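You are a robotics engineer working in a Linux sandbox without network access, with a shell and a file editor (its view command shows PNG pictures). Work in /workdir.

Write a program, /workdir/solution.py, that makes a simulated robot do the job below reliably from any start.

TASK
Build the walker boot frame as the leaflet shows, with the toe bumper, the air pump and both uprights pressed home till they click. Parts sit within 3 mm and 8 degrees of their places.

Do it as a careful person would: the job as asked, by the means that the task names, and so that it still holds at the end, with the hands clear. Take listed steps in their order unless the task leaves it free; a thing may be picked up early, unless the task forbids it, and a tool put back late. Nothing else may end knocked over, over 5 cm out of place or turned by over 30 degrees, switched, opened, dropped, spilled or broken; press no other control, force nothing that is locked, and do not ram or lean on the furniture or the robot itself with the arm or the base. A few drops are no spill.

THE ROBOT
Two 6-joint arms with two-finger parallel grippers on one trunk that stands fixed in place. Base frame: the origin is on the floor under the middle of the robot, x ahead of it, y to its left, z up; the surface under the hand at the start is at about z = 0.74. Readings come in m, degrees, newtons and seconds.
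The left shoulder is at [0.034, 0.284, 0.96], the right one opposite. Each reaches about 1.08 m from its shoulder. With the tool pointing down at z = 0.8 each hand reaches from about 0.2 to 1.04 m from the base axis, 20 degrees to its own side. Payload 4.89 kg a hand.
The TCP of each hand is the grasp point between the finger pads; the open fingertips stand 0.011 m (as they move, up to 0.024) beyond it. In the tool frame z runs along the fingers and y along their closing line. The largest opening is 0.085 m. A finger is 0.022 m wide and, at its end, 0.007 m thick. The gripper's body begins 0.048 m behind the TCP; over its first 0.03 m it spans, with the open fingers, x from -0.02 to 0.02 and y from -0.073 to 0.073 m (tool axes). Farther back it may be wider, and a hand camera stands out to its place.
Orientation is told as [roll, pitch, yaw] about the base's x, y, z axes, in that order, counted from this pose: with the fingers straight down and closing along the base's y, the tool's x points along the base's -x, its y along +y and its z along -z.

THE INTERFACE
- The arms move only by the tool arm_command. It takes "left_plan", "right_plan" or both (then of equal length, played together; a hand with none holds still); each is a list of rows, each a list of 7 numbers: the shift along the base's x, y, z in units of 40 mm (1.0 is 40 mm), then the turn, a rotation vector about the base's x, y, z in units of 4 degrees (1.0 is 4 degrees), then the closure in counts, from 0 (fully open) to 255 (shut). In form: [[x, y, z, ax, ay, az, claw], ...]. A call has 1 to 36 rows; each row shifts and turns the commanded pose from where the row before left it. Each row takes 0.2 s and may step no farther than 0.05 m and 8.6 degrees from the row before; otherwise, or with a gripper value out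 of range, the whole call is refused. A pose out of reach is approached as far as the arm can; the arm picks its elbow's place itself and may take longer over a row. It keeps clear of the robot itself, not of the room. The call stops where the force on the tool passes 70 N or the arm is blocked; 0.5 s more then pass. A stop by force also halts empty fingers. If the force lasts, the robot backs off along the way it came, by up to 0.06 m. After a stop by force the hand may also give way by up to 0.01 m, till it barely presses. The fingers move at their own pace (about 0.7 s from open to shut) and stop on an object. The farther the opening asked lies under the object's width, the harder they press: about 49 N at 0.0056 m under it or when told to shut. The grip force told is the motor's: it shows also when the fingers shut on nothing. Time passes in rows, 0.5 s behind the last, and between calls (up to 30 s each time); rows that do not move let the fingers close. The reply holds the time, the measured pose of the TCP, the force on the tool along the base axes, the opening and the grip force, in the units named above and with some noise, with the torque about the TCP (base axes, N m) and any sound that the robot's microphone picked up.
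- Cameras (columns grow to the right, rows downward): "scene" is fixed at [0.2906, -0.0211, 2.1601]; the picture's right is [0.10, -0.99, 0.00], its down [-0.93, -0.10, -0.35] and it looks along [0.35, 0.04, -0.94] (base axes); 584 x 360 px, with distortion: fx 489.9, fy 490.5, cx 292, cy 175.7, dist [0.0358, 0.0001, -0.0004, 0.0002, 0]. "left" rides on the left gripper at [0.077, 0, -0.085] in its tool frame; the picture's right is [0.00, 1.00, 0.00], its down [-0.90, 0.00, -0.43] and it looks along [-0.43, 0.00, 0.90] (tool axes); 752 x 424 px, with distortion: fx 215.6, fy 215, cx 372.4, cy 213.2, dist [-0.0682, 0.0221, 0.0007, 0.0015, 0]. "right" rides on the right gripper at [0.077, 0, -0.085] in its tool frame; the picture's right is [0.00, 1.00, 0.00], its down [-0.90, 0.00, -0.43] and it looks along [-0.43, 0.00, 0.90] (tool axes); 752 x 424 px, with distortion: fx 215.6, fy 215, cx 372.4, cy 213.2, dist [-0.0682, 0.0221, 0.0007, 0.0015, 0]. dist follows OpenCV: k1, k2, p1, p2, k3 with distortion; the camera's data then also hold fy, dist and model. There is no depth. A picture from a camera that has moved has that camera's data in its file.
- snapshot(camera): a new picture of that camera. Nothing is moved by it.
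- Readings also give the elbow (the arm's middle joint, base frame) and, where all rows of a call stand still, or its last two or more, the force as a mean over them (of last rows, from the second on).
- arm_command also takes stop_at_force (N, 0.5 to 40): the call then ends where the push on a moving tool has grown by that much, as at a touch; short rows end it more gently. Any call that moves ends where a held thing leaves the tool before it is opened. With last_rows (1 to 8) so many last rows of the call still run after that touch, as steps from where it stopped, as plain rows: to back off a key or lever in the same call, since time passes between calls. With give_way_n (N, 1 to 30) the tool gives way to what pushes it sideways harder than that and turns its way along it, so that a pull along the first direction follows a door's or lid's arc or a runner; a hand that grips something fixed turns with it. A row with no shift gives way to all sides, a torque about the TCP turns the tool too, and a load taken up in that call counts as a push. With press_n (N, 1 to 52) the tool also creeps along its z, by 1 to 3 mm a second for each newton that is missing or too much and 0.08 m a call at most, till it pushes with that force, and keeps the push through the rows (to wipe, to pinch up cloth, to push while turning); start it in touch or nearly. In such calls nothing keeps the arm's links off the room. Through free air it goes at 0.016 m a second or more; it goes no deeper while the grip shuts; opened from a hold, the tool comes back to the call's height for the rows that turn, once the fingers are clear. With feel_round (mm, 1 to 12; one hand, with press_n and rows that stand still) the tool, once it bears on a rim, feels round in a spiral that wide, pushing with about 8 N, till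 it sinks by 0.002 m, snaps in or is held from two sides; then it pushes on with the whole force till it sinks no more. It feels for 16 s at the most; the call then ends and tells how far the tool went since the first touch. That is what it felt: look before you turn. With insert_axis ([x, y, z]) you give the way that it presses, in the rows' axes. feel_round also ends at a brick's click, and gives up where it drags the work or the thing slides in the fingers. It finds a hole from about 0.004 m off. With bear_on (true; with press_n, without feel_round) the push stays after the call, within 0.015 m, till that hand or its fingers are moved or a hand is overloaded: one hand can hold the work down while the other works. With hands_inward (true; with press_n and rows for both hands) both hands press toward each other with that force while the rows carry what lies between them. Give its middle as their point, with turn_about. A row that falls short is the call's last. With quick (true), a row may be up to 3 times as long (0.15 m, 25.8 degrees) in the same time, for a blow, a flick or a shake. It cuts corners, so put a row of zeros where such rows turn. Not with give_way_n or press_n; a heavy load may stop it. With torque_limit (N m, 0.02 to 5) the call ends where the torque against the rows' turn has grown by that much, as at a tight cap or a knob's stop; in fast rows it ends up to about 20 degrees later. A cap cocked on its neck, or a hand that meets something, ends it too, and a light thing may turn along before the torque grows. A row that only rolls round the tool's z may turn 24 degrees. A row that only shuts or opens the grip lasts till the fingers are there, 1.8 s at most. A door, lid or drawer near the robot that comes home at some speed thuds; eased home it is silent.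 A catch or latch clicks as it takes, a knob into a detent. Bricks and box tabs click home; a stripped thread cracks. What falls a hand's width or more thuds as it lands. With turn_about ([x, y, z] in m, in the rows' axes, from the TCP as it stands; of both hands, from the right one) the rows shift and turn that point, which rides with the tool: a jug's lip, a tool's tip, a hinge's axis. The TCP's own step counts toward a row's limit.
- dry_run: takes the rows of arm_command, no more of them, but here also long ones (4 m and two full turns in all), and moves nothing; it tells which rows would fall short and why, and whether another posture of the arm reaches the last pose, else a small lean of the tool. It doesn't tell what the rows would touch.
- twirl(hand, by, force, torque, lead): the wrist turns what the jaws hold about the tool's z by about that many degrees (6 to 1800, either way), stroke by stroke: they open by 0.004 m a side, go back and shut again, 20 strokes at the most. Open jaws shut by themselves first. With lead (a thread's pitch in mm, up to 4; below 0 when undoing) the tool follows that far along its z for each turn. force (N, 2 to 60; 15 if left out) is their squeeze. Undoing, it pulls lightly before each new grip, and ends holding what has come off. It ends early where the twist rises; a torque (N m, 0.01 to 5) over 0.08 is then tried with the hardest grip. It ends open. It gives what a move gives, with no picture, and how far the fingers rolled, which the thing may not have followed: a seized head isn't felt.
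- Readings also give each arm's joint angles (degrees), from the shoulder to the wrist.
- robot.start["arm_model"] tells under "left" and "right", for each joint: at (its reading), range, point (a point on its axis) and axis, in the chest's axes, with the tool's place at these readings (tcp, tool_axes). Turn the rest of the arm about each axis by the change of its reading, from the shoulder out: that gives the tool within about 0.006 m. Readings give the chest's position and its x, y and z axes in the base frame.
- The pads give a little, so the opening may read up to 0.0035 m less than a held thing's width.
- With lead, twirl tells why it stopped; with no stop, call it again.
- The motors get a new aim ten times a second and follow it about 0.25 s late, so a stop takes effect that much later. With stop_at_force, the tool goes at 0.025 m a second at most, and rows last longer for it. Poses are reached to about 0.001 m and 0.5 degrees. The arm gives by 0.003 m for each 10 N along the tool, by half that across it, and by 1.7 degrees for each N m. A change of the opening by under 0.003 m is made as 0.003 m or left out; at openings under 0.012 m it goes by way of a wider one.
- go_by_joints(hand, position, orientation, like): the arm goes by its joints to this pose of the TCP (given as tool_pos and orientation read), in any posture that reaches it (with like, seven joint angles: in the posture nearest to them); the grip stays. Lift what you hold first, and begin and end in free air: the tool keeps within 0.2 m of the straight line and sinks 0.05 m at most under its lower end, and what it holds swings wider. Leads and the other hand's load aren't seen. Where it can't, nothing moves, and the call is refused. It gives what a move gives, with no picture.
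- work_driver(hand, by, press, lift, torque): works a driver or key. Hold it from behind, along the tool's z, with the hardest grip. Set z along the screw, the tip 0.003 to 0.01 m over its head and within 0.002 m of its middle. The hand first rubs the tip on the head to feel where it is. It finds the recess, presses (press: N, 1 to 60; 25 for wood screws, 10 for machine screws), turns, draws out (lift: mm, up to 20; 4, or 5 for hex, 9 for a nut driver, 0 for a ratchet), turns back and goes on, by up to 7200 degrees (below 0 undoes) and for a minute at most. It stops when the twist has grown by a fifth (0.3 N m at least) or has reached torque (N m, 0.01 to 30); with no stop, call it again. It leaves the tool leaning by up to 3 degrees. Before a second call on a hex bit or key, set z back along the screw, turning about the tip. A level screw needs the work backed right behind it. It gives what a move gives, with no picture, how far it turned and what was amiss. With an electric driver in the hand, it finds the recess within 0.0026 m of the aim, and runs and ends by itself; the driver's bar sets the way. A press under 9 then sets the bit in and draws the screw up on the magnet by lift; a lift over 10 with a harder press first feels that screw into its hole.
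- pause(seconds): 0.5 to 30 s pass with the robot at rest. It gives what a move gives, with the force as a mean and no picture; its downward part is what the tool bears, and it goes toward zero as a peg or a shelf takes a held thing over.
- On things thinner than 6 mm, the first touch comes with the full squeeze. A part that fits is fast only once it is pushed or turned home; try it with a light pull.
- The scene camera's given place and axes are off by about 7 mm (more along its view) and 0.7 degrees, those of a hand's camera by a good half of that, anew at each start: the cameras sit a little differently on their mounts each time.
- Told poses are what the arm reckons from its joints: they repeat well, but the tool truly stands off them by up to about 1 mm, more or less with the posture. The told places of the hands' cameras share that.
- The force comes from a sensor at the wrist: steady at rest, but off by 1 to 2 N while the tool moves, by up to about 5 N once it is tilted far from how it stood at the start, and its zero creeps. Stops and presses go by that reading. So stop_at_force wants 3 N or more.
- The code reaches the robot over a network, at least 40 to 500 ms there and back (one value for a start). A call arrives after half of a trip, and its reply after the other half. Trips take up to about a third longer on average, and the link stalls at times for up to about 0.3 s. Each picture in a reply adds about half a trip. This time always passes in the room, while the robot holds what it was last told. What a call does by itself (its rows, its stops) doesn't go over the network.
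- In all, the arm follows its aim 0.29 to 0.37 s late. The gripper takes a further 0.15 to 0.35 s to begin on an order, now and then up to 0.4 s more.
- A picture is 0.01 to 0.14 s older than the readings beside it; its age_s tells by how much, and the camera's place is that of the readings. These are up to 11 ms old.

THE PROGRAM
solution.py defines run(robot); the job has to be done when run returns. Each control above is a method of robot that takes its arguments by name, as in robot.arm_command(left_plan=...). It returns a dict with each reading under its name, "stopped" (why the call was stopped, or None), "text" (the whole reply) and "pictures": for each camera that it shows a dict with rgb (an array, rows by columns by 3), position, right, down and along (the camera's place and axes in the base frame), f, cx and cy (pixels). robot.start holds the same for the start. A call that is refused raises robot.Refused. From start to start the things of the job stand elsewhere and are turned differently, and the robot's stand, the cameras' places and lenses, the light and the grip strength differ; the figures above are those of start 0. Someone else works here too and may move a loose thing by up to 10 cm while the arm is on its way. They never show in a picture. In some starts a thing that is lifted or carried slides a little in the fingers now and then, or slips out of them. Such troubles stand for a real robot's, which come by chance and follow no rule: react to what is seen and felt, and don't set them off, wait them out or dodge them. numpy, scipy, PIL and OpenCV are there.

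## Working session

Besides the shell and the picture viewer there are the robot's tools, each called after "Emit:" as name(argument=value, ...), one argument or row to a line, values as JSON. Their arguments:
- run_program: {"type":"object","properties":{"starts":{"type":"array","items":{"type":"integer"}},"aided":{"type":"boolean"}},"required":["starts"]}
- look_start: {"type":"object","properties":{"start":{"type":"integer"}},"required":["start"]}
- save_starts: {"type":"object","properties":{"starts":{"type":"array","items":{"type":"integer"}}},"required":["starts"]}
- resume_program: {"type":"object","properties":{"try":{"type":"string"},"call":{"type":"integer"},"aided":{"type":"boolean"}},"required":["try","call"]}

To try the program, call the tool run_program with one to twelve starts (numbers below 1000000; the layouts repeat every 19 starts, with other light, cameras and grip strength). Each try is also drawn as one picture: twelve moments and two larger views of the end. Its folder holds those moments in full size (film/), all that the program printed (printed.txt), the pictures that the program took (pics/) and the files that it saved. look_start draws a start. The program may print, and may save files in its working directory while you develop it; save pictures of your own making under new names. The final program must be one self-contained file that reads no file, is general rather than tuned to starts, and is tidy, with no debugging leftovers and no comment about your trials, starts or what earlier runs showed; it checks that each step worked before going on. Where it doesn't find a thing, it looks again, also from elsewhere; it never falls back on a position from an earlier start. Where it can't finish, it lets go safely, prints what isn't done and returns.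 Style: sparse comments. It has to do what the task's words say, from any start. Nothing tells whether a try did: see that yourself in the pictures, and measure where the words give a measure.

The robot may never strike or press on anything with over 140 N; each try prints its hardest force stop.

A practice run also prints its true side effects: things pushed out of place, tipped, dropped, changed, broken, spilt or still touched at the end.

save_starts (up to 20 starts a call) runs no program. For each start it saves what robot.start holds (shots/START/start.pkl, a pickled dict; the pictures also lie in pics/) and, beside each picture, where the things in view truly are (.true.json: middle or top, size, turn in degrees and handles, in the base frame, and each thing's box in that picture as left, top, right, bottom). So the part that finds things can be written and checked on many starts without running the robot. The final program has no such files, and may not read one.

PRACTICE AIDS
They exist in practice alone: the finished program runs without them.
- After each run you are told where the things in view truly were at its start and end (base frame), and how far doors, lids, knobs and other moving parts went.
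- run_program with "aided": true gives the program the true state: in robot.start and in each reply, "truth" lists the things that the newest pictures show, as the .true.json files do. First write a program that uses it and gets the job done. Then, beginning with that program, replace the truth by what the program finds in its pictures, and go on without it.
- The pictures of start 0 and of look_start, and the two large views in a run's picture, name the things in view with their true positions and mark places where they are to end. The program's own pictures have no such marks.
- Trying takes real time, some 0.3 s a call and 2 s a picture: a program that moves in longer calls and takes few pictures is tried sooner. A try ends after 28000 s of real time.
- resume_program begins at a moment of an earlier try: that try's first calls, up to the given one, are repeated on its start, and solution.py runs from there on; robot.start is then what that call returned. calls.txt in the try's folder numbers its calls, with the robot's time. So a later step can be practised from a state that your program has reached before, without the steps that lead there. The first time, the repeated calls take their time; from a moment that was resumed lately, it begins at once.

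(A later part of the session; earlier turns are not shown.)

```bash
cd /workdir && cat src/d_arm.py src/e_parts.py
```

```text
# ---------------------------------------------------------------- the arms

FULL_OPEN = 85.1
JOINTS = [0, 1, 3, 4, 5, 6]


def counts(opening):
    return int(np.clip(round(255 * (1 - opening / FULL_OPEN)), 0, 255))


def fingertip(opening):
    """How far the fingertips stand beyond the TCP."""
    return np.sqrt(57.5 ** 2 - (opening / 2 - 5.7) ** 2) - 33.0


def finger_boxes(opening):
    tip, inside = fingertip(opening), opening / 2
    boxes = [box((-20, 20), (-30, 30), (-92, -48)), box((-38, 38), (-38, 38), (-165, -92))]
    for s in (-1, 1):
        boxes += [box((-11, 11), (s * inside, s * (inside + 7)), (tip - 7, tip)),
                  box((-13.5, 13.5), (s * inside, s * (inside + 13.5)), (tip - 41, tip - 7)),
                  box((-20, 20), (s * inside, s * (inside + 31)), (tip - 57, tip - 41)),
                  box((-20, 20), (0, s * max(inside + 31, 62)), (-95, tip - 57))]
    return np.array(boxes)


CAMERA_BOXES = np.array([MOUNT @ box((-30, 30), (-8, 42), (-35, 2)), box((-55, -35), (-25, 25), (-127, -80))])


@functools.lru_cache(maxsize=256)
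def gripper_boxes(opening):
    return np.concatenate([finger_boxes(opening), CAMERA_BOXES])


class Arm:
    """One arm with its gripper and camera. Poses are kept in the frame that its camera reports."""

    def __init__(self, rig, name):
        self.rig, self.name = rig, name
        start = rig.reply
        model = start["arm_model"][name]
        chest = frame(np.transpose(start["chest axes"]), np.multiply(start["chest position"], 1000))
        self.rest = np.array(model["at"])[JOINTS]
        self.limits = np.array(model["range"])[JOINTS] + [4, -4]
        self.limits[2, 0] = 14
        self.pivots = carry(chest, np.array(model["point"])[JOINTS] * 1000)
        self.axes = unit(np.array(model["axis"])[JOINTS] @ chest[:3, :3].T)
        axes = Rotation.from_matrix(np.transpose(model["tool_axes"])).as_matrix()
        self.rest_tool = chest @ frame(axes, np.multiply(model["tcp"], 1000))
        self.lens = Lens()
        self.bias, self.scatter, self.zero = np.zeros(6), np.zeros(6), np.zeros(3)
        self.claw = 0
        self.held = None
        self.see(start["pictures"][name])

    def reading(self, key):
        return np.array(self.rig.reply[f"{self.name}_{key}"])

    @property
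    def told(self):
        axes = Rotation.from_euler("xyz", self.reading("orientation"), degrees=True).as_matrix()
        return frame(axes * [-1, 1, -1], self.reading("tool_pos") * 1000)

    @property
    def tool(self):
        return stepped(self.told, self.bias)

    @property
    def joints(self):
        return self.reading("joint angles")[JOINTS]

    @property
    def opening(self):
        return float(self.reading("grip_width")) * 1000

    def see(self, picture):
        view = View(picture, self.lens, finger_boxes(self.opening))
        self.bias = stride(self.told, view.tool)
        return view

    def look(self):
        return self.see(self.rig.robot.snapshot(camera=self.name)["pictures"][self.name])

    def forward(self, joints):
        """The tool's pose, and each joint's pivot and axis."""
        spins = Rotation.from_rotvec(self.axes * (joints - self.rest)[:, None], degrees=True).as_matrix()
        pose, pivots, axes = np.eye(4), [], []
        for spin, pivot, axis in zip(spins, self.pivots, self.axes):
            pivots.append(carry(pose, pivot))
            axes.append(pose[:3, :3] @ axis)
            pose = pose @ frame(spin, pivot - spin @ pivot)
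        return pose @ self.rest_tool, np.array(pivots), np.array(axes)

    def within_reach(self, pose):
        """A rough test that spares the solving."""
        return norm(pose[:3, 3] - 300 * pose[:3, 2] - self.pivots[0]) < 1000

    def solve(self, goal):
        """The joint angles for a pose of the tool, or None where it is out of reach."""
        joints = self.rest.copy()
        across = self.rest_tool[:3, :3].T @ goal[:3, 0]
        joints[5] += heading(across) * np.sign(self.axes[5] @ self.rest_tool[:3, 2])
        for _ in range(25):
            tool, pivots, axes = self.forward(joints)
            miss = stride(tool, goal) * [1, 1, 1, 5, 5, 5]
            if norm(miss) < 0.2:
                joints[5] = (joints[5] + 180) % 360 - 180
                return joints if abs(joints[5]) < self.limits[5, 1] else None
            slopes = np.r_[np.radians(np.cross(axes, tool[:3, 3] - pivots)).T, 5 * axes.T]
            change = np.linalg.solve(slopes.T @ slopes + 0.01 * np.eye(6), slopes.T @ miss)
            joints += change / max(1, abs(change).max() / 25)
            joints[:5] = np.clip(joints[:5], *self.limits[:5].T)
        return None

    def body(self, joints, opening=None, loaded=True):
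        """Boxes round the forearm, the wrist, the gripper and what it holds."""
        tool, pivots, _ = self.forward(joints)
        links = [bar(pivots[2], pivots[3], 48, 45), bar(pivots[3], pivots[4], 42, 55),
                 bar(pivots[4], pivots[5], 42, 55), bar(pivots[5], carry(tool, -160 * Z), 40, 10)]
        boxes = [links, tool @ gripper_boxes(self.opening if opening is None else opening)]
        if self.held and loaded:
            boxes.append(tool @ self.held.grip @ self.held.shape.boxes)
        return np.concatenate(boxes)

    def send(self, strides, **options):
        """Plays rows given in mm and degrees. Returns why they were stopped, or None."""
        rows = [[*(row / [40, 40, 40, 4, 4, 4]).tolist(), self.claw] for row in np.array(strides, float)]
        self.scatter = np.zeros(6)
        for first in range(0, len(rows), 36):
            plan = {f"{self.name}_plan": rows[first:first + 36]}
            try:
                self.rig.reply = self.rig.robot.arm_command(**plan, **options)
            except self.rig.robot.Refused as refusal:
                raise Trouble(f"a move was refused: {refusal}") from refusal
            sounds = str(self.rig.reply.get("heard"))
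            self.rig.clicks += -1 if "pop" in sounds else "snap" in sounds
            if self.rig.reply["stopped"]:
                return self.rig.reply["stopped"]
        return None

    def step(self, by, pace=40.0, **options):
        by = np.r_[by, np.zeros(6 - len(by))]
        count = int(np.ceil(max(norm(by[:3]) / pace, norm(by[3:]) / 8, 1)))
        return self.send([by / count] * count, **options)

    def move(self, goal, pace=40.0, **options):
        """A straight move. Most of a small miss is chance, so the next move makes up for only a part of it."""
        stopped = self.step(stride(self.tool, goal) + self.scatter, pace, **options)
        if not stopped and apart(self.tool, goal)[0] < 1.5:
            self.scatter = 0.55 * stride(goal, self.tool)
        return stopped

    def tare(self):
        self.zero = self.reading("force")

    @property
    def force(self):
        return self.reading("force") - self.zero

    def lean_on(self, push):
        """One step of the springy arm toward pressing straight down with this force."""
        axes = self.tool[:3, :3]
        by = axes @ np.diag([0.22, 0.22, 0.45]) @ axes.T @ (self.force - push * Z)
        self.step(by * min(1, 6 / norm(by)))

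    def bear(self, push):
        for _ in range(14):
            if norm(self.force - push * Z) < 3.5 + 0.1 * push:
                break
            self.lean_on(push)

    def jaws(self, opening):
        """Soft things yield by fits and starts, which may end the call before the fingers are there."""
        self.claw = counts(opening)
        for _ in range(4):
            if not self.send(np.zeros((3, 6))):
                break

    def raised(self, pose, height):
        """Joint angles above a pose, drawn in toward the shoulder as far as the reach needs it."""
        inward = unit((self.pivots[0] - pose[:3, 3]) * [1, 1, 0])
        for back in range(0, int(height) + 1, 15):
            joints = self.solve(shift(*(back * inward + height * Z)) @ pose)
            if joints is not None:
                return joints
        return None

    def course(self, stations):
        """Joint angles in small steps from station to station."""
        course = [stations[0]]
        for a, b in zip(stations, stations[1:]):
            poses = [self.forward(joints)[0] for joints in np.linspace(a, b, 7)]
            longest = max(max(np.divide(apart(p, q), (40, 7.5))) for p, q in zip(poses, poses[1:]))
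            course += list(np.linspace(a, b, int(np.ceil(6.01 * longest)) + 1)[1:])
        return course

    def climb(self, start, end, obstacles):
        """Stations at which a load is lifted only as the things on its way need it, so that it cannot fall far."""
        poses = np.array([self.forward(joints)[0] for joints in np.linspace(start, end, 9)])
        poses[:, 2, 3] = poses[0, 2, 3]
        height = 15
        for pair in zip(poses, poses[1:]):
            for height in range(height, 400, 20):
                above = [self.raised(pose, height) for pose in pair]
                if all(joints is not None and gap(self.body(joints), obstacles, 30) > 23 for joints in above):
                    break
            yield above[0]

    def ways(self, goal, start, end, obstacles):
        """The stations of several ways to the goal, the lowest first."""
        low, high = sorted((self.tool[2, 3], goal[2, 3]))
        if self.held and goal[2, 3] > low + 100:
            yield [start, *self.climb(start, end, obstacles), end]
        for level in [low, *(high + np.array([0, 30, 60, 110, 170, 240]))]:
            up, down = ([self.raised(pose, height) for height in np.arange(level - pose[2, 3], 5, -60)]
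                        for pose in (self.tool, goal))
            yield [start, *up[::-1], *down, end]

    def route(self, goal, obstacles):
        """The lowest course to the goal that keeps clear of the obstacles, or None."""
        start, end = self.joints, self.solve(goal)
        if end is None:
            return None
        ends = [(self.forward(joints)[0][:3, 3], gap(self.body(joints), obstacles)) for joints in (start, end)]

        def clear(joints, margin):
            place = self.forward(joints)[0][:3, 3]
            wanted = min(margin, *(room - 1 + 0.2 * max(0, norm(place - near) - 60) for near, room in ends))
            return gap(self.body(joints), obstacles, 20) >= wanted

        for margin in (18, 9, 4):
            for stations in self.ways(goal, start, end, obstacles):
                if all(joints is not None for joints in stations):
                    course = self.course(stations)
                    halves = [(a + b) / 2 for a, b in zip(course, course[1:])]
                    if all(clear(joints, margin) for joints in course[1:-1] + halves):
                        return course
        return None

    def travel(self, goal, obstacles):
        course = self.route(goal, obstacles)
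        if course is None:
            raise Trouble(f"the {self.name} arm finds no free way")
        poses = [self.forward(joints)[0] for joints in course]
        first, last = stride(poses[0], self.tool), stride(poses[-1], goal)
        poses = [stepped(pose, miss) for pose, miss in zip(poses, np.linspace(first, last, len(poses)))]
        stopped = self.send([stride(a, b) for a, b in zip(poses, poses[1:])])
        if not stopped and apart(self.tool, goal)[0] > 3:
            stopped = self.move(goal)
        if stopped:
            raise Trouble(f"the {self.name} arm was stopped: {stopped}")


# ---------------------------------------------------------------- how each part is handled

ASKEW = 3


class Hold:
    """A way to grip a part: the tool's pose in the part's frame, from that of the fingertips, and the openings."""

    def __init__(self, tips, width, spare=6.0, squeeze=8.0, rank=0):
        self.tool, self.rank = tips @ shift(z=-fingertip(width)), rank
        self.width, self.open, self.shut = width, min(round(width + 2 * spare), FULL_OPEN), width - squeeze


def tips_over(x, y, z, side, lean):
    """The pose of the fingertips that has their lower corner at the height z."""
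    return hand_pose((x, y, z + 11 * abs(np.sin(np.radians(lean)))), side, lean)


def pinches(shape, lines, squeeze=8.0, clear=2.3):
    """Grips from all round each line (point, direction, width) that stay clear of what the part may lie on."""
    holds = []
    for (rank, spare, short), (at, axis, width) in itertools.product(((0, 6, 0), (1, 3.5, 0), (2, 3.5, 5)), lines):
        for angle, across in itertools.product(range(0, 360, 15), (axis, -axis)):
            along = carry(turn(axis, angle), np.roll(axis, 1))
            room = shape.size / 2 + np.sign(along) * (shape.middle - at) - clear - 11 * np.sqrt(abs(1 - along ** 2))
            depth = min(14, *(room / np.maximum(abs(along), 0.6))[abs(along) > 0.6]) - short
            tips = frame(np.c_[np.cross(across, along), across, along], at + depth * along)
            hold = Hold(tips, width, spare, squeeze, rank)
            if short < shape.size.min() / 3 and gap(hold.tool @ gripper_boxes(hold.open + 6), shape.boxes) > 0:
                holds.append(hold)
    return holds


def skewed(shape, hold, amounts):
    """The hold moved along the part, drawn back and turned, by amounts from -1 to 1. Closing straightens the part."""
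    along, back, tilt, lean, twist = amounts * [0.35 * shape.size.max(), 7, 24, 10, 22]
    back = abs(back) + hold.width / 2 * abs(np.sin(np.radians(tilt)))
    tips = shift(*along * np.eye(3)[shape.size.argmax()]) @ hold.tool @ shift(z=fingertip(hold.width) - back)
    spare = 3.5 + 0.2 * max(abs(tilt), abs(twist))
    return Hold(nudged(tips, [0, 0, 0, tilt, lean, twist]), hold.width, spare, hold.width - hold.shut, ASKEW)


def encloses(shape, hold):
    """Whether the open fingers pass the part and both pads meet it as they close."""
    tip = fingertip(hold.width)
    pads = [box((-7, 7), (s * (hold.width / 2 - 4), s * hold.open / 2), (tip - 25, tip - 4)) for s in (-1, 1)]
    return gap(hold.tool @ gripper_boxes(hold.open), shape.boxes, 3) > 2 \
        and all(gap(hold.tool @ pad[None], shape.boxes, 1) < 0 for pad in pads)


class Part:
    """A thing on the table. It has a pose where it lies, a grip while it is held, and a seat on the shell.

    holds      grips from which it can be fitted, the best first
    spares     further grips, good for moving it elsewhere or turning it over
    alike      turns that leave it looking the same
    sides      turns that bring it onto another side on which it can rest
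    entry      the height over its seat at which it meets the shell
    play       how far it may be off, along and across the shell, and still go in
    shoulder   the height over its seat of a step that it has to pass
    clicks     whether it is pressed home
    steady_at  where on the shell the other hand holds that down meanwhile, and from which side
    soft       the width under which it squashes in a grip"""

    def __init__(self, name, shape, seat=None, level=0.0, holds=(), spares=(), alike=(), sides=(), entry=0.0,
                 play=(0.5, 0.5), shoulder=None, clicks=False, steady_at=None, soft=0.0):
        self.name, self.shape, self.seat, self.holds, self.spares = name, shape, seat, holds, spares
        self.alike, self.sides = [np.eye(4), *alike], [np.eye(4), *sides]
        self.entry, self.play, self.shoulder = entry, play, shoulder
        self.clicks, self.steady_at, self.soft = clicks, steady_at, soft
        self.rest = shift(z=TABLE + level)
        self.pose = self.home = self.last_seen = self.grip = self.hold = None
        self.slant = np.eye(4)
        self.placed = False

    @property
    def seated_tool(self):
        """The pose in the shell's frame at which the tool has brought the held part to its seat."""
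        return self.seat @ self.slant @ inv(self.grip)

    @property
    def middle(self):
        return carry(self.pose, self.shape.middle)

    def around(self, distance):
        return self.middle[:2] + [[-distance], [distance]]

    def settled(self):
        """Its pose, freed of any rise or tilt against the way it rests."""
        spin = self.pose[:3, :3] @ self.rest[:3, :3].T
        lying = turn(Z, heading([spin[0, 0] + spin[1, 1], spin[1, 0] - spin[0, 1]])) @ self.rest
        return shift(*(self.middle - carry(lying, self.shape.middle))[:2]) @ lying


def foam(name, shape, bottom, xs, width, level=0.0):
    """Foam is held lightly, as its holes narrow in a grip."""
    holds = [Hold(tips_over(xs[0], 0, 2.2, 180, lean), width, 5, 5.5) for lean in (0, 7, 14)]
    spares = pinches(shape, [(np.array([x, 0, 4.5]), Y, width) for x in xs], 7)
    return Part(name, shape, shift(PEG_X, 0, bottom), level, holds, spares, entry=PEG_TOP - bottom, play=(0.8, 0.8),
                soft=58.3)


def insole():
    return foam("insole", insole_shape(), INSIDE, [97], 58.7, level=18)


def wedges():
    kinds = [("green", 119.1, [88, 50]), ("yellow", 92.2, [50, 30]), ("red", 66.1, [26])]
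    return [foam(f"{colour} wedge", wedge_shape(colour, end), INSIDE + 8 + 9 * k, xs, 58)
            for k, (colour, end, xs) in enumerate(kinds)]


def pump():
    shape = pump_shape()
    holds = [Hold(hand_pose((0, 0, 20), side, lean) @ shift(z=12), 36, 9)
             for lean in (15, 25, 35, 45) for side in (180, 210)]
    return Part("pump", shape, shift(NIPPLE_X, 0, BOSS_TOP), holds=holds, spares=pinches(shape, [(18 * Z, Y, 36)], 8, 4),
                alike=[turn(Z, angle) for angle in range(15, 360, 15)], sides=[turn(Y, 107)],
                entry=NIPPLE_TOP - BOSS_TOP, play=(0.6, 0.6), clicks=True, steady_at=(42, 0, INSIDE + 8, 0), soft=37.3)


def bumper():
    shape = bumper_shape()
    holds = [Hold(tips_over(0, 0, 12, -90, lean), 30.4) for lean in (10, 20, 30, 40)]
    return Part("bumper", shape, shift(TONGUE_X + 3.5, 0, INSIDE), holds=holds,
                spares=pinches(shape, [(shape.middle, X, 30.4), (shape.middle, Z, 36)]), entry=TONGUE_TOP - INSIDE,
                clicks=True, steady_at=(SOCKET_X, -SOCKET_Y, SOCKET_TOP, 180))


def on_uprights(name, shape, seat, **details):
    return [Part(f"{side} {name}", shape, shift(SOCKET_X, y, SOCKET_FOOT) @ seat, **details)
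            for side, y in (("far", SOCKET_Y), ("near", -SOCKET_Y))]


def uprights():
    shape = upright_shape()
    holds = [Hold(tips_over(x, 0, -11, 180, lean), 38) for lean in (-45, -37, -29) for x in (115, 130)]
    spares = pinches(shape, [(x * X, Y, width) for x, width in ((108, 38), (132, 38), (68, 44))], clear=1.4)
    return on_uprights("upright", shape, frame(np.c_[Z, -X, -Y]), level=21, holds=holds, spares=spares,
                       alike=[turn(X, 180)], entry=SOCKET_TOP - SOCKET_FOOT, play=(2.5, 0.45), clicks=True)


def sleeves(name, shape, step, shoulder=None, through=True):
    """Guides and tips are taken from the heel's side, so that the upright passes between the fingers."""
    holds = [Hold(tips_over(x, 0, 2.5, 180, lean), 16) for lean in (40, 46, 34) for x in (-2, -9)]
    widths = shape.size + [0.6, 0.4, 0]
    spares = pinches(shape, [(shape.middle, np.eye(3)[k], widths[k]) for k in (1, 0, 2)], clear=3)
    alike = [shape.turned(axis, 180) for axis in (Z, X, Y)[:3 if through else 1]]
    return on_uprights(name, shape, shift(z=step), holds=holds, spares=spares, alike=alike, sides=[turn(X, 90)],
                       entry=215 - step, play=(2.5, 0.45), shoulder=shoulder)
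```

```bash
cd /workdir && cat src/f_scene.py
```

```text
# ---------------------------------------------------------------- keeping track of the things

ROOM = [box((600, 1300), (-700, 700), (600, TABLE)), box((1115, 1300), (380, 700), (600, 870)),
        box((1240, 1300), (-700, 700), (600, 1300))]
UNSEEN = [box((600, 1300), (-700, 700), (600, 840)), box((1060, 1300), (-700, 700), (600, 1000))]
SURVEY = {"left": [(790, 410), (960, 300), (900, 70), (730, 150)], "right": [(770, -310), (940, -260), (760, -80)]}
FARTHER = [(1040, 140), (1020, -60), (680, 480), (680, -440), (1030, 480), (1000, -440)]
PARK = {"left": hand_pose((560, 480, 1000), 180), "right": hand_pose((560, -480, 1000), 180)}
OVERHEAD = [(180, lean) for lean in (0, 10, 20, 30, 40)]
AROUND = list(itertools.product(range(0, 360, 30), range(-45, 31, 15)))
ROUGHLY, LOOSELY, CLOSELY = (5, 5, 4, 0.5, 0.5, 5), (4, 4, 0.8, 0.2, 0.2, 4), (1.5, 1.5, 0.6, 0.15, 0.15, 1.5)


class Scene:
    """The robot and what it knows of the table."""

    def __init__(self, robot):
        self.robot, self.reply = robot, robot.start
        self.left, self.right = self.arms = Arm(self, "left"), Arm(self, "right")
        self.shell = Part("shell", shell_shape())
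        self.leaflet = Part("leaflet", leaflet_shape())
        self.board = Part("board", board_shape())
        self.insole, self.pump, self.bumper, self.uprights = insole(), pump(), bumper(), uprights()
        self.foams = [self.insole, *wedges()]
        self.sleeves = (sleeves("wide guide", guide_shape("black", 75, 39.2), 85, shoulder=65)
                        + sleeves("narrow guide", guide_shape("blue", 69, 33.2), 150)
                        + sleeves("tip", tip_shape(), 199, through=False))
        self.steps = [*self.foams, self.pump, self.bumper, *self.uprights, *self.sleeves]
        self.parts = [self.shell, self.leaflet, *self.steps, self.board]
        self.surveyed = False
        self.focus = None
        self.clicks = self.picks = 0

    def other(self, arm):
        return self.right if arm is self.left else self.left

    def where(self, part):
        return self.shell.pose @ part.seat if part.placed else part.pose

    def fitted(self):
        return [part for part in self.steps if part.placed]

    def loose(self):
        return [part for part in self.steps if part.pose is not None and part.grip is None and not part.placed]

    def boxes(self, *without):
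        """Boxes round the things that are known and not held."""
        return self.boxes_of(part for part in self.parts if part not in without)

    def boxes_of(self, parts):
        known = [part for part in parts if part.placed or part.pose is not None and part.grip is None]
        return np.concatenate([np.empty((0, 4, 4))] + [self.where(part) @ part.shape.boxes for part in known])

    def ground(self, part):
        """Boxes round the flat things on which the part may lie."""
        flats = [flat for flat in (self.board, *self.foams) if flat is not part]
        return np.concatenate([ROOM[:1], self.boxes_of(flats), self.shell.pose @ self.shell.shape.boxes[:1]])

    def upstanding(self, part):
        """Boxes round all else that is about the part."""
        return np.concatenate([ROOM[1:], self.boxes(part, self.board, self.shell, *self.foams),
                               self.shell.pose @ self.shell.shape.boxes[1:]])

    def obstacles(self, arm):
        other = self.other(arm)
        return np.concatenate([ROOM + UNSEEN * (not self.surveyed), self.boxes(), other.body(other.joints)])

    def travel(self, arm, goal):
        arm.travel(goal, self.obstacles(arm))

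    def parked(self, arm):
        return apart(arm.tool, PARK[arm.name])[0] < 5

    def park(self, arm):
        if not self.parked(arm):
            self.travel(arm, PARK[arm.name])

    def look(self, arm):
        """A picture in which the other arm counts as blocking the sight."""
        view, other = arm.look(), self.other(arm)
        view.fingers = np.concatenate([view.fingers, other.body(other.joints)])
        return view

    def stands(self, arm, target, distances, stances):
        """The free poses of the tool from which its camera is aimed at the target."""
        obstacles = self.obstacles(arm)
        for distance, (side, lean) in itertools.product(distances, stances):
            goal = viewpoint(target, distance, side, lean)
            joints = arm.solve(goal)
            if joints is not None and gap(arm.body(joints), obstacles) > 12:
                yield goal

    def look_from(self, arm, goals):
        """A view from the first of these poses to which there is a way, or None."""
        obstacles = self.obstacles(arm)
        for goal in goals:
            if arm.route(goal, obstacles):
                arm.travel(goal, obstacles)
                return self.look(arm)
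        return None

    def look_at(self, arm, target, distances=(300,), stances=OVERHEAD):
        return self.look_from(arm, self.stands(arm, target, distances, stances))

    def nearest_arm(self, place):
        """The arm nearest to the place, with its fingers open and the other one out of its way."""
        arm = min(self.arms, key=lambda arm: norm(arm.pivots[0, :2] - place[:2]))
        self.park(self.other(arm))
        arm.claw = counts(60)
        return arm

    def look_around(self, arm, part, target):
        """Views of the part at the target, with nothing in between and from directions far apart."""
        points, blockers = target + 0.4 * part.shape.size.min() * np.vstack([np.eye(3), -np.eye(3)]), self.upstanding(part)
        views = []

        def merit(goal):
            eye = carry(goal, MOUNT[:3, 3])
            novelty = min([0.5] + [norm(unit(eye - target) - unit(view.eye - target)) for view in views])
            return novelty - hidden(eye, points, blockers, 10).mean() - norm(eye - target) / 900 \
                - apart(arm.tool, goal)[1] / 1500

        goals = list(self.stands(arm, target, (190, 250, 320), AROUND))
        for _ in range(4):
            views += filter(None, [self.look_from(arm, sorted(goals, key=merit, reverse=True)[:8])])
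        return views

    def overviews(self, near):
        """Views from above a place, then from all over the table."""
        near = np.clip(near[:2], *WORKTOP)
        for place in [near, *sorted([*SURVEY["left"], *SURVEY["right"], *FARTHER], key=lambda p: norm(p - near))]:
            place = np.array([*place, TABLE])
            arm = self.nearest_arm(place)
            view = self.look_at(arm, place, (300, 380, 440))
            if view:
                yield arm, view, place

    def find(self, part, views, corners=WORKTOP, spread=LOOSELY):
        """Searches the views for the part, resting as it did, and notes its pose. Says whether it was there."""
        aboard = self.fitted() if part is self.shell else []
        taken = self.boxes(*self.parts) if part is self.board else self.boxes(part, self.board, *aboard)
        best, least = None, 1.05 if part in (self.leaflet, self.board) else 1.2
        for view in views:
            for score, pose in spot(view, part.shape, part.rest, taken, corners)[:3]:
                if score + 1 > least:
                    fit = adjust(Fit(part.shape, pose, spread, taken), [view])
                    merit = (score + fit.support) * min(1, 0.7 + fit.seen / 100)
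                    if merit > least and gap(fit.pose @ part.shape.boxes, taken) > -4:
                        best, least = fit.pose, merit
        if best is not None:
            part.pose = best
        return best is not None

    def locate(self, part, near):
        for _, view, place in self.overviews(near):
            if self.find(part, [view], place[:2] + [[-220], [220]]):
                return view
        raise Trouble(f"the {part.name} was not found")

    def refresh(self, view):
        """Follows the loose parts in the view that have been moved."""
        for part in self.loose():
            blockers = self.boxes(part, self.board)
            if norm(part.middle - view.eye) < 450 and view.open_to(part.middle[None], blockers)[0]:
                fit = adjust(Fit(part.shape, part.pose, CLOSELY, blockers), [view])
                if fit.seen > 25 and fit.support < 0.4:
                    self.find(part, [view], part.around(130))

    def lowered(self, part, pose):
        """The level pose at the height at which the part rests on what is under its middle portion."""
        pose, ground = shift(z=TABLE - carry(pose, part.shape.points)[:, 2].min()) @ pose, self.ground(part)
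        middle = shift(*carry(pose, part.shape.middle))
        foot = middle @ np.diag([0.6, 0.6, 1, 1]) @ inv(middle) @ pose @ part.shape.boxes
        return shift(z=next(z for z in itertools.count() if gap(shift(z=z) @ foot, ground) > -0.7)) @ pose

    def work_out(self, part, views, eye, place):
        """How a part lies that the eye saw in front of the place, as a fit. Most lie flat on one of their faces."""
        shape, blockers = part.shape, self.boxes(self.board)
        half = 110 + 0.8 * shape.size.max()
        shadows = [Shadow(view, shape, self.upstanding(part), place, half, half / 130) for view in views]

        def best(poses, spread):
            fits = (adjust(Fit(shape, pose, spread, blockers), views) for pose in poses)
            return hopped(max(fits, key=lambda fit: fit.seen ** 0.5 * (fit.support - 0.35)), views, (6, 6, 0, 0, 0, 0), spread)

        flips = [np.eye(4), *(shape.turned(axis, 180) for axis in (X, Y, Z))]
        free = best([pose @ flip for pose in outlined(shape, shadows, eye, place) for flip in flips], (3, 3, 3, 6, 6, 6))
        middle = shift(*carry(free.pose, shape.middle)) @ turn(Z, heading(free.pose[:3, int(abs(free.pose[2, 0]) > 0.7)]))
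        flat = best([self.lowered(part, shift(x, y) @ middle @ frame(spin) @ shift(*-shape.middle))
                     for spin in Rotation.create_group("O").as_matrix() for x in (-7, 0, 7) for y in (-7, 0, 7)],
                    (4, 4, 1, 0.05, 0.05, 4))
        return flat if flat.support > free.support - 0.06 else free

    def search(self, part, near):
        """Looks for a part that may have fallen and lie anyhow."""
        part.last_seen, part.pose, tried = near, None, []
        for arm, view, middle in self.overviews(near):
            self.refresh(view)
            for place in Shadow(view, part.shape, self.upstanding(part), middle, 260, 2).peaks(3):
                if sum(norm(place - other) < 30 for other in tried) > 1:
                    continue
                tried.append(place)
                views = [view, *self.look_around(arm, part, place + 25 * unit(view.eye - place))]
                fit = self.work_out(part, views, view.eye, place)
                tinge = np.mean([view.tinge(part.shape, fit.pose, fit.blockers) for view in views])
                if len(views) > 1 and fit.seen > 50 and fit.support > 0.5 and tinge > 0 \
                        and gap(fit.pose @ part.shape.boxes, self.boxes(self.board, self.shell, *self.uprights)) > -5:
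                    part.pose = part.rest = fit.pose
                    return
        raise Trouble(f"the {part.name} was not found")

    def calibrate(self, arm):
        """Finds the camera's errors by viewing the insole from all round."""
        shape, target = self.insole.shape, self.insole.middle
        guesses = {}
        for side, lean, distance in [(180, 20, 190), (100, 0, 250), (60, -25, 170), (0, -30, 200), (-80, 0, 170),
                                     (-120, 20, 230)]:
            view = self.look_at(arm, target, [distance], [(side, lean), (side + 20, lean), (side, lean - 15)])
            if view and self.find(self.insole, [view], self.insole.around(30), ROUGHLY):
                guesses[view] = self.insole.pose
        if len(guesses) < 4:
            return False
        fit = Fit(shape, self.insole.settled(), (8, 8, 0.7, 0.2, 0.2, 3), self.boxes(*self.parts))
        adjust(fit, list(guesses), (2, 3, 1.5, 1.5), arm.lens, guesses)
        self.insole.pose = fit.pose
        return fit.support > 0.75

    def take_stock(self):
        views = []
        for arm in self.arms:
            self.park(self.other(arm))
            views += filter(None, [self.look_at(arm, np.array([*place, TABLE])) for place in SURVEY[arm.name]])
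        for part in self.parts:
            if not self.find(part, views, spread=ROUGHLY):
                views.append(self.locate(part, WORKTOP.mean(0)))
            part.pose = part.settled()
        self.surveyed = True
        for arm in self.arms[::-1]:
            for _ in range(3):
                self.park(self.other(arm))
                if self.calibrate(arm):
                    break
                arm.lens.errors = np.zeros(10)
                self.locate(self.insole, self.insole.middle)
            else:
                raise Trouble(f"the {arm.name} camera could not be checked against the insole")
        board = self.board
        for part in self.parts:
            if part not in (self.insole, board):
                self.find(part, views, part.around(25))
            part.pose = part.home = part.settled()
        fit = Fit(board.shape, board.pose, (8, 8, 0.1, 0.02, 0.02, 2), self.boxes(board))
        board.pose = adjust(fit, views, (8, 5, 3, 1.5)).pose
        if board.pose[:3, 0] @ (self.insole.middle - board.middle) < 0:
            board.pose = board.pose @ turn(Z, 180)
```

```bash
cd /workdir && cat src/g_handling.py
```

```text
# ---------------------------------------------------------------- taking, carrying and putting down

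IN_HAND = (1.5, 1, 0.8, 0.4, 1.5, 0.6, 0.02)
HEADINGS = (-90, -110, -70, -135, 90, 70, 110, 45, 180, 0)


class Handler(Scene):

    def fits(self, arm, pose, hold, margin, part, rise=50):
        """Whether the arm can come down to the pose and keep 'margin' from the things beside its fingers."""
        if pose[2, 2] > -0.45 or abs(pose[2, 1]) > 0.6 or not arm.within_reach(pose):
            return False
        under, beside, up = self.ground(part), self.upstanding(part), approach(pose)

        def clear(boxes):
            return gap(boxes, under, 0) > -1 and gap(boxes, beside, margin + 1) > margin

        if not all(clear(shift(*height * up) @ pose @ gripper_boxes(hold.open)) for height in (0, 20, 60, 100, 140)):
            return False
        joints = arm.solve(pose)
        return joints is not None and arm.solve(shift(*rise * up) @ pose) is not None \
            and clear(arm.body(joints, hold.open, loaded=False))

    def fitting_holds(self, part):
        """The arms and holds with which the part can be brought down to its seat."""
        seat = self.shell.pose @ part.seat
        lift = part.entry if part in self.foams else 0
        return [(arm, hold) for hold in part.holds for arm in self.arms
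                if self.fits(arm, shift(z=lift) @ seat @ hold.tool, hold, 1, part, rise=part.entry - lift + 32)]

    def can_take(self, arm, pose, hold, margin, part):
        """Whether the arm can come down to the part and has it in sight on the way."""
        tool, points = pose @ hold.tool, carry(pose, part.shape.points)
        eyes = (carry(tool, MOUNT[:3, 3]) + height * approach(tool) for height in (50, 12))
        return self.fits(arm, tool, hold, margin, part) \
            and all(hidden(eye, points, self.upstanding(part)).mean() < 0.5 for eye in eyes)

    def way_to_take(self, part, pose, options, margin):
        for (arm, hold), alike in itertools.product(options, part.alike):
            if self.can_take(arm, pose @ alike, hold, margin, part):
                return arm, hold, pose @ alike
        return None

    def places(self, part):
        """Free poses in which the part could be put down."""
        shape, board, everything = part.shape, self.board, self.boxes(part)
        sites = [carry(board.pose, (x, 0, 8)) for x in (-10, 15, -35)]
        for x, y in itertools.product((690, 800), (60, -410)):
            sites.append(max(grid([[x, y], [x + 110, y + 420]], 30, TABLE).reshape(-1, 3),
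                             key=lambda site: gap(shift(*site)[None], everything, 90) - 0.02 * abs(site[1])))
        poses = []
        for side, site, yaw in itertools.product(part.sides, sites, HEADINGS):
            pose = turn(Z, yaw) @ side @ shift(*-shape.middle)
            poses.append(shift(*site - carry(pose, shape.points)[:, 2].min() * Z) @ pose)
        poses += [twin.home for twin in self.steps if twin.shape is shape]
        others = self.boxes(part, board)
        return [pose for pose in poses if gap(pose @ shape.boxes, others) > 20
                and gap(shift(z=4) @ pose @ shape.boxes, board.pose @ board.shape.boxes) > 0]

    def plain_ways(self, part):
        """Every spare hold with either arm, the steepest first."""
        return sorted(itertools.product(part.spares, [part.pose @ alike for alike in part.alike], self.arms),
                      key=lambda way: round((way[1] @ way[0].tool)[2, 2] + 0.25 * way[0].rank, 1))

    def skew_ways(self, part):
        """For a part in an awkward place: holds that are more and more askew and off its middle."""
        chance, ways = np.random.default_rng(self.picks), []
        plain = [(hold, pose, arm) for hold, pose, arm in self.plain_ways(part)
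                 if hold.rank == 0 and (pose @ hold.tool)[2, 2] < -0.45 and abs((pose @ hold.tool)[2, 1]) < 0.6]
        for amount in np.linspace(0.4, 1, 30000) if plain else ():
            hold, pose, arm = plain[chance.integers(len(plain))]
            hold = skewed(part.shape, hold, amount * chance.uniform(-1, 1, 5))
            if arm.within_reach(pose @ hold.tool) and encloses(part.shape, hold) \
                    and self.can_take(arm, pose, hold, 1.5, part):
                ways.append((hold, pose, arm))
                if len(ways) > 5:
                    break
        return ways

    def relay(self, part, options, ways):
        """Moves the part a step toward lying where and how it can be taken for fitting. Says whether it could."""
        places = self.places(part)
        for _ in range(3):
            goals = [place for place in places if self.way_to_take(part, place, options, 6)]
            for margin, (hold, pose, arm) in itertools.product((6, 1.5), ways):
                if self.can_take(arm, pose, hold, margin, part):
                    for place in goals:
                        if self.fits(arm, place @ hold.tool, hold, 6, part):
                            self.pick(arm, part, hold, pose)
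                            self.put_down(arm, place)
                            if hold.rank == ASKEW:
                                self.search(part, part.middle)
                            return True
            options = [(arm, hold) for arm, hold in itertools.product(self.arms, part.spares) if hold.rank == 0
                       and any(self.fits(arm, place @ hold.tool, hold, 6, part) for place in goals)]
        return False

    def make_room(self, part):
        """Moves away a loose part that lies close by. Says whether it could."""
        return any(gap(other.pose @ other.shape.boxes, part.pose @ part.shape.boxes) < 20
                   and self.relay(other, self.fitting_holds(other), self.plain_ways(other))
                   for other in self.loose() if other is not part)

    def touch(self, arm, pose, opening=0, rise=25):
        arm.claw = counts(opening)
        self.travel(arm, shift(z=rise) @ pose)
        arm.tare()
        arm.move(shift(z=-6) @ pose, stop_at_force=4)

    def fetch(self, part):
        """Takes the part with a hold that suits its seat. Returns the arm that holds it."""
        for arm in self.arms:
            if arm.held is part:
                return arm
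        options = self.fitting_holds(part)
        if not options:
            raise Trouble(f"the seat of the {part.name} is out of reach")
        for _ in range(5):
            way = self.way_to_take(part, part.pose, options, 6) or self.way_to_take(part, part.pose, options, 2.5)
            if way:
                self.pick(way[0], part, *way[1:])
                return way[0]
            if not (self.relay(part, options, self.plain_ways(part)) or self.make_room(part)
                    or self.relay(part, options, self.skew_ways(part))):
                break
        raise Trouble(f"there is no way to take the {part.name}")

    def carried(self):
        return [arm.tool @ arm.held.grip @ arm.held.shape.boxes for arm in self.arms if arm.held]

    def refit(self, part, views, spread=CLOSELY, pivot=None, least=0.42):
        blockers = np.concatenate([self.boxes(part, self.board), *self.carried()])
        fit = adjust(Fit(part.shape, part.settled(), spread, blockers, pivot), views)
        if fit.support < 0.65:
            fit = hopped(fit, views, (5, 5, 0, 0, 0, 0), spread)
        if fit.support < least or fit.latest < 0.7 * least:
            raise Trouble(f"the {part.name} is not where it was")
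        part.pose = fit.pose

    def holding(self, arm, view=None):
        """Foam hardly keeps the fingers apart, so it is known by their force and by its colour."""
        part, tip = arm.held, fingertip(arm.opening)
        if gap(part.grip @ part.shape.boxes, box((-9, 9), (-5, 5), (tip - 35, tip - 1))[None]) > 0:
            return False
        if part in self.foams:
            return view is None or arm.reading("grasp_force") > 0.6 \
                or view.tinge(part.shape, view.tool @ part.grip, ()) > 0.5
        return arm.opening > part.hold.shut + 1.5

    def check_grip(self, arm, view):
        """Measures how the part sits in the fingers. Says whether the picture showed that."""
        part = arm.held
        squash = min(1.0, arm.opening / part.soft) if part.soft and part.hold.width > 35 else 1.0
        fit = Fit(part.shape, view.tool @ part.grip, IN_HAND, self.boxes(), view.tool @ shift(z=12), squash)
        fit = follow(fit, view) if self.holding(arm, view) else fit
        if fit.support > 0.25:
            part.grip = inv(view.tool) @ fit.pose
        if not self.holding(arm, view):
            raise Trouble(f"the {part.name} is not in the fingers")
        return fit.support > 0.25

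    def pick(self, arm, part, hold, pose):
        self.focus, self.picks = part, self.picks + 1
        part.rest, part.pose = part.rest @ inv(part.pose) @ pose, pose
        self.park(self.other(arm))
        arm.claw = counts(hold.open)
        up = approach(pose @ hold.tool)
        self.travel(arm, shift(*50 * up) @ pose @ hold.tool)
        views = [self.look(arm)]
        self.refit(part, views, LOOSELY)
        arm.move(shift(*12 * up) @ part.settled() @ hold.tool, stop_at_force=5)
        views.append(self.look(arm))
        self.refit(part, views)
        arm.move(part.pose @ hold.tool, stop_at_force=5)
        miss = inv(arm.tool) @ part.pose @ hold.tool
        if norm(miss[:3, 3]) > 4:
            raise Trouble(f"something is in the way of the {part.name}")
        for _ in range(2 if part in self.foams else 1):
            arm.jaws(hold.shut)
        part.grip, part.hold, arm.held = shift(miss[0, 3], 0, miss[2, 3]) @ inv(hold.tool), hold, part
        if arm.opening > hold.width + 3.5:
            self.release(arm, hold.open)
            raise Trouble(f"the {part.name} does not lie as it seemed")
        if part is not self.shell:
            off = part.middle - carry(self.shell.pose @ part.seat, part.shape.middle)
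            arm.step(max(25, (part.entry + 20 - off[2]) * (norm(off[:2]) < 15)) * Z)
            self.check_grip(arm, self.look(arm))

    def release(self, arm, opening):
        part = arm.held
        part.pose, part.grip, arm.held = arm.tool @ part.grip, None, None
        arm.jaws(opening)

    def put_down(self, arm, place):
        part = arm.held
        self.park(self.other(arm))
        self.travel(arm, shift(z=25) @ place @ inv(part.grip))
        self.check_grip(arm, self.look(arm))
        arm.move(shift(z=20) @ place @ inv(part.grip), stop_at_force=5)
        arm.move(shift(z=-3) @ place @ inv(part.grip), stop_at_force=3.5)
        self.release(arm, part.hold.open)
        part.rest = place
        arm.step(45 * Z)

    def lay_aside(self, arm):
        part = arm.held
        options = self.fitting_holds(part)
        places = [place for place in self.places(part)
                  if self.fits(arm, shift(z=8) @ place @ inv(part.grip), part.hold, 6, part)]
        if not places:
            raise Trouble(f"there is no place for the {part.name}")
        self.put_down(arm, next((place for place in places if self.way_to_take(part, place, options, 6)), places[0]))
```

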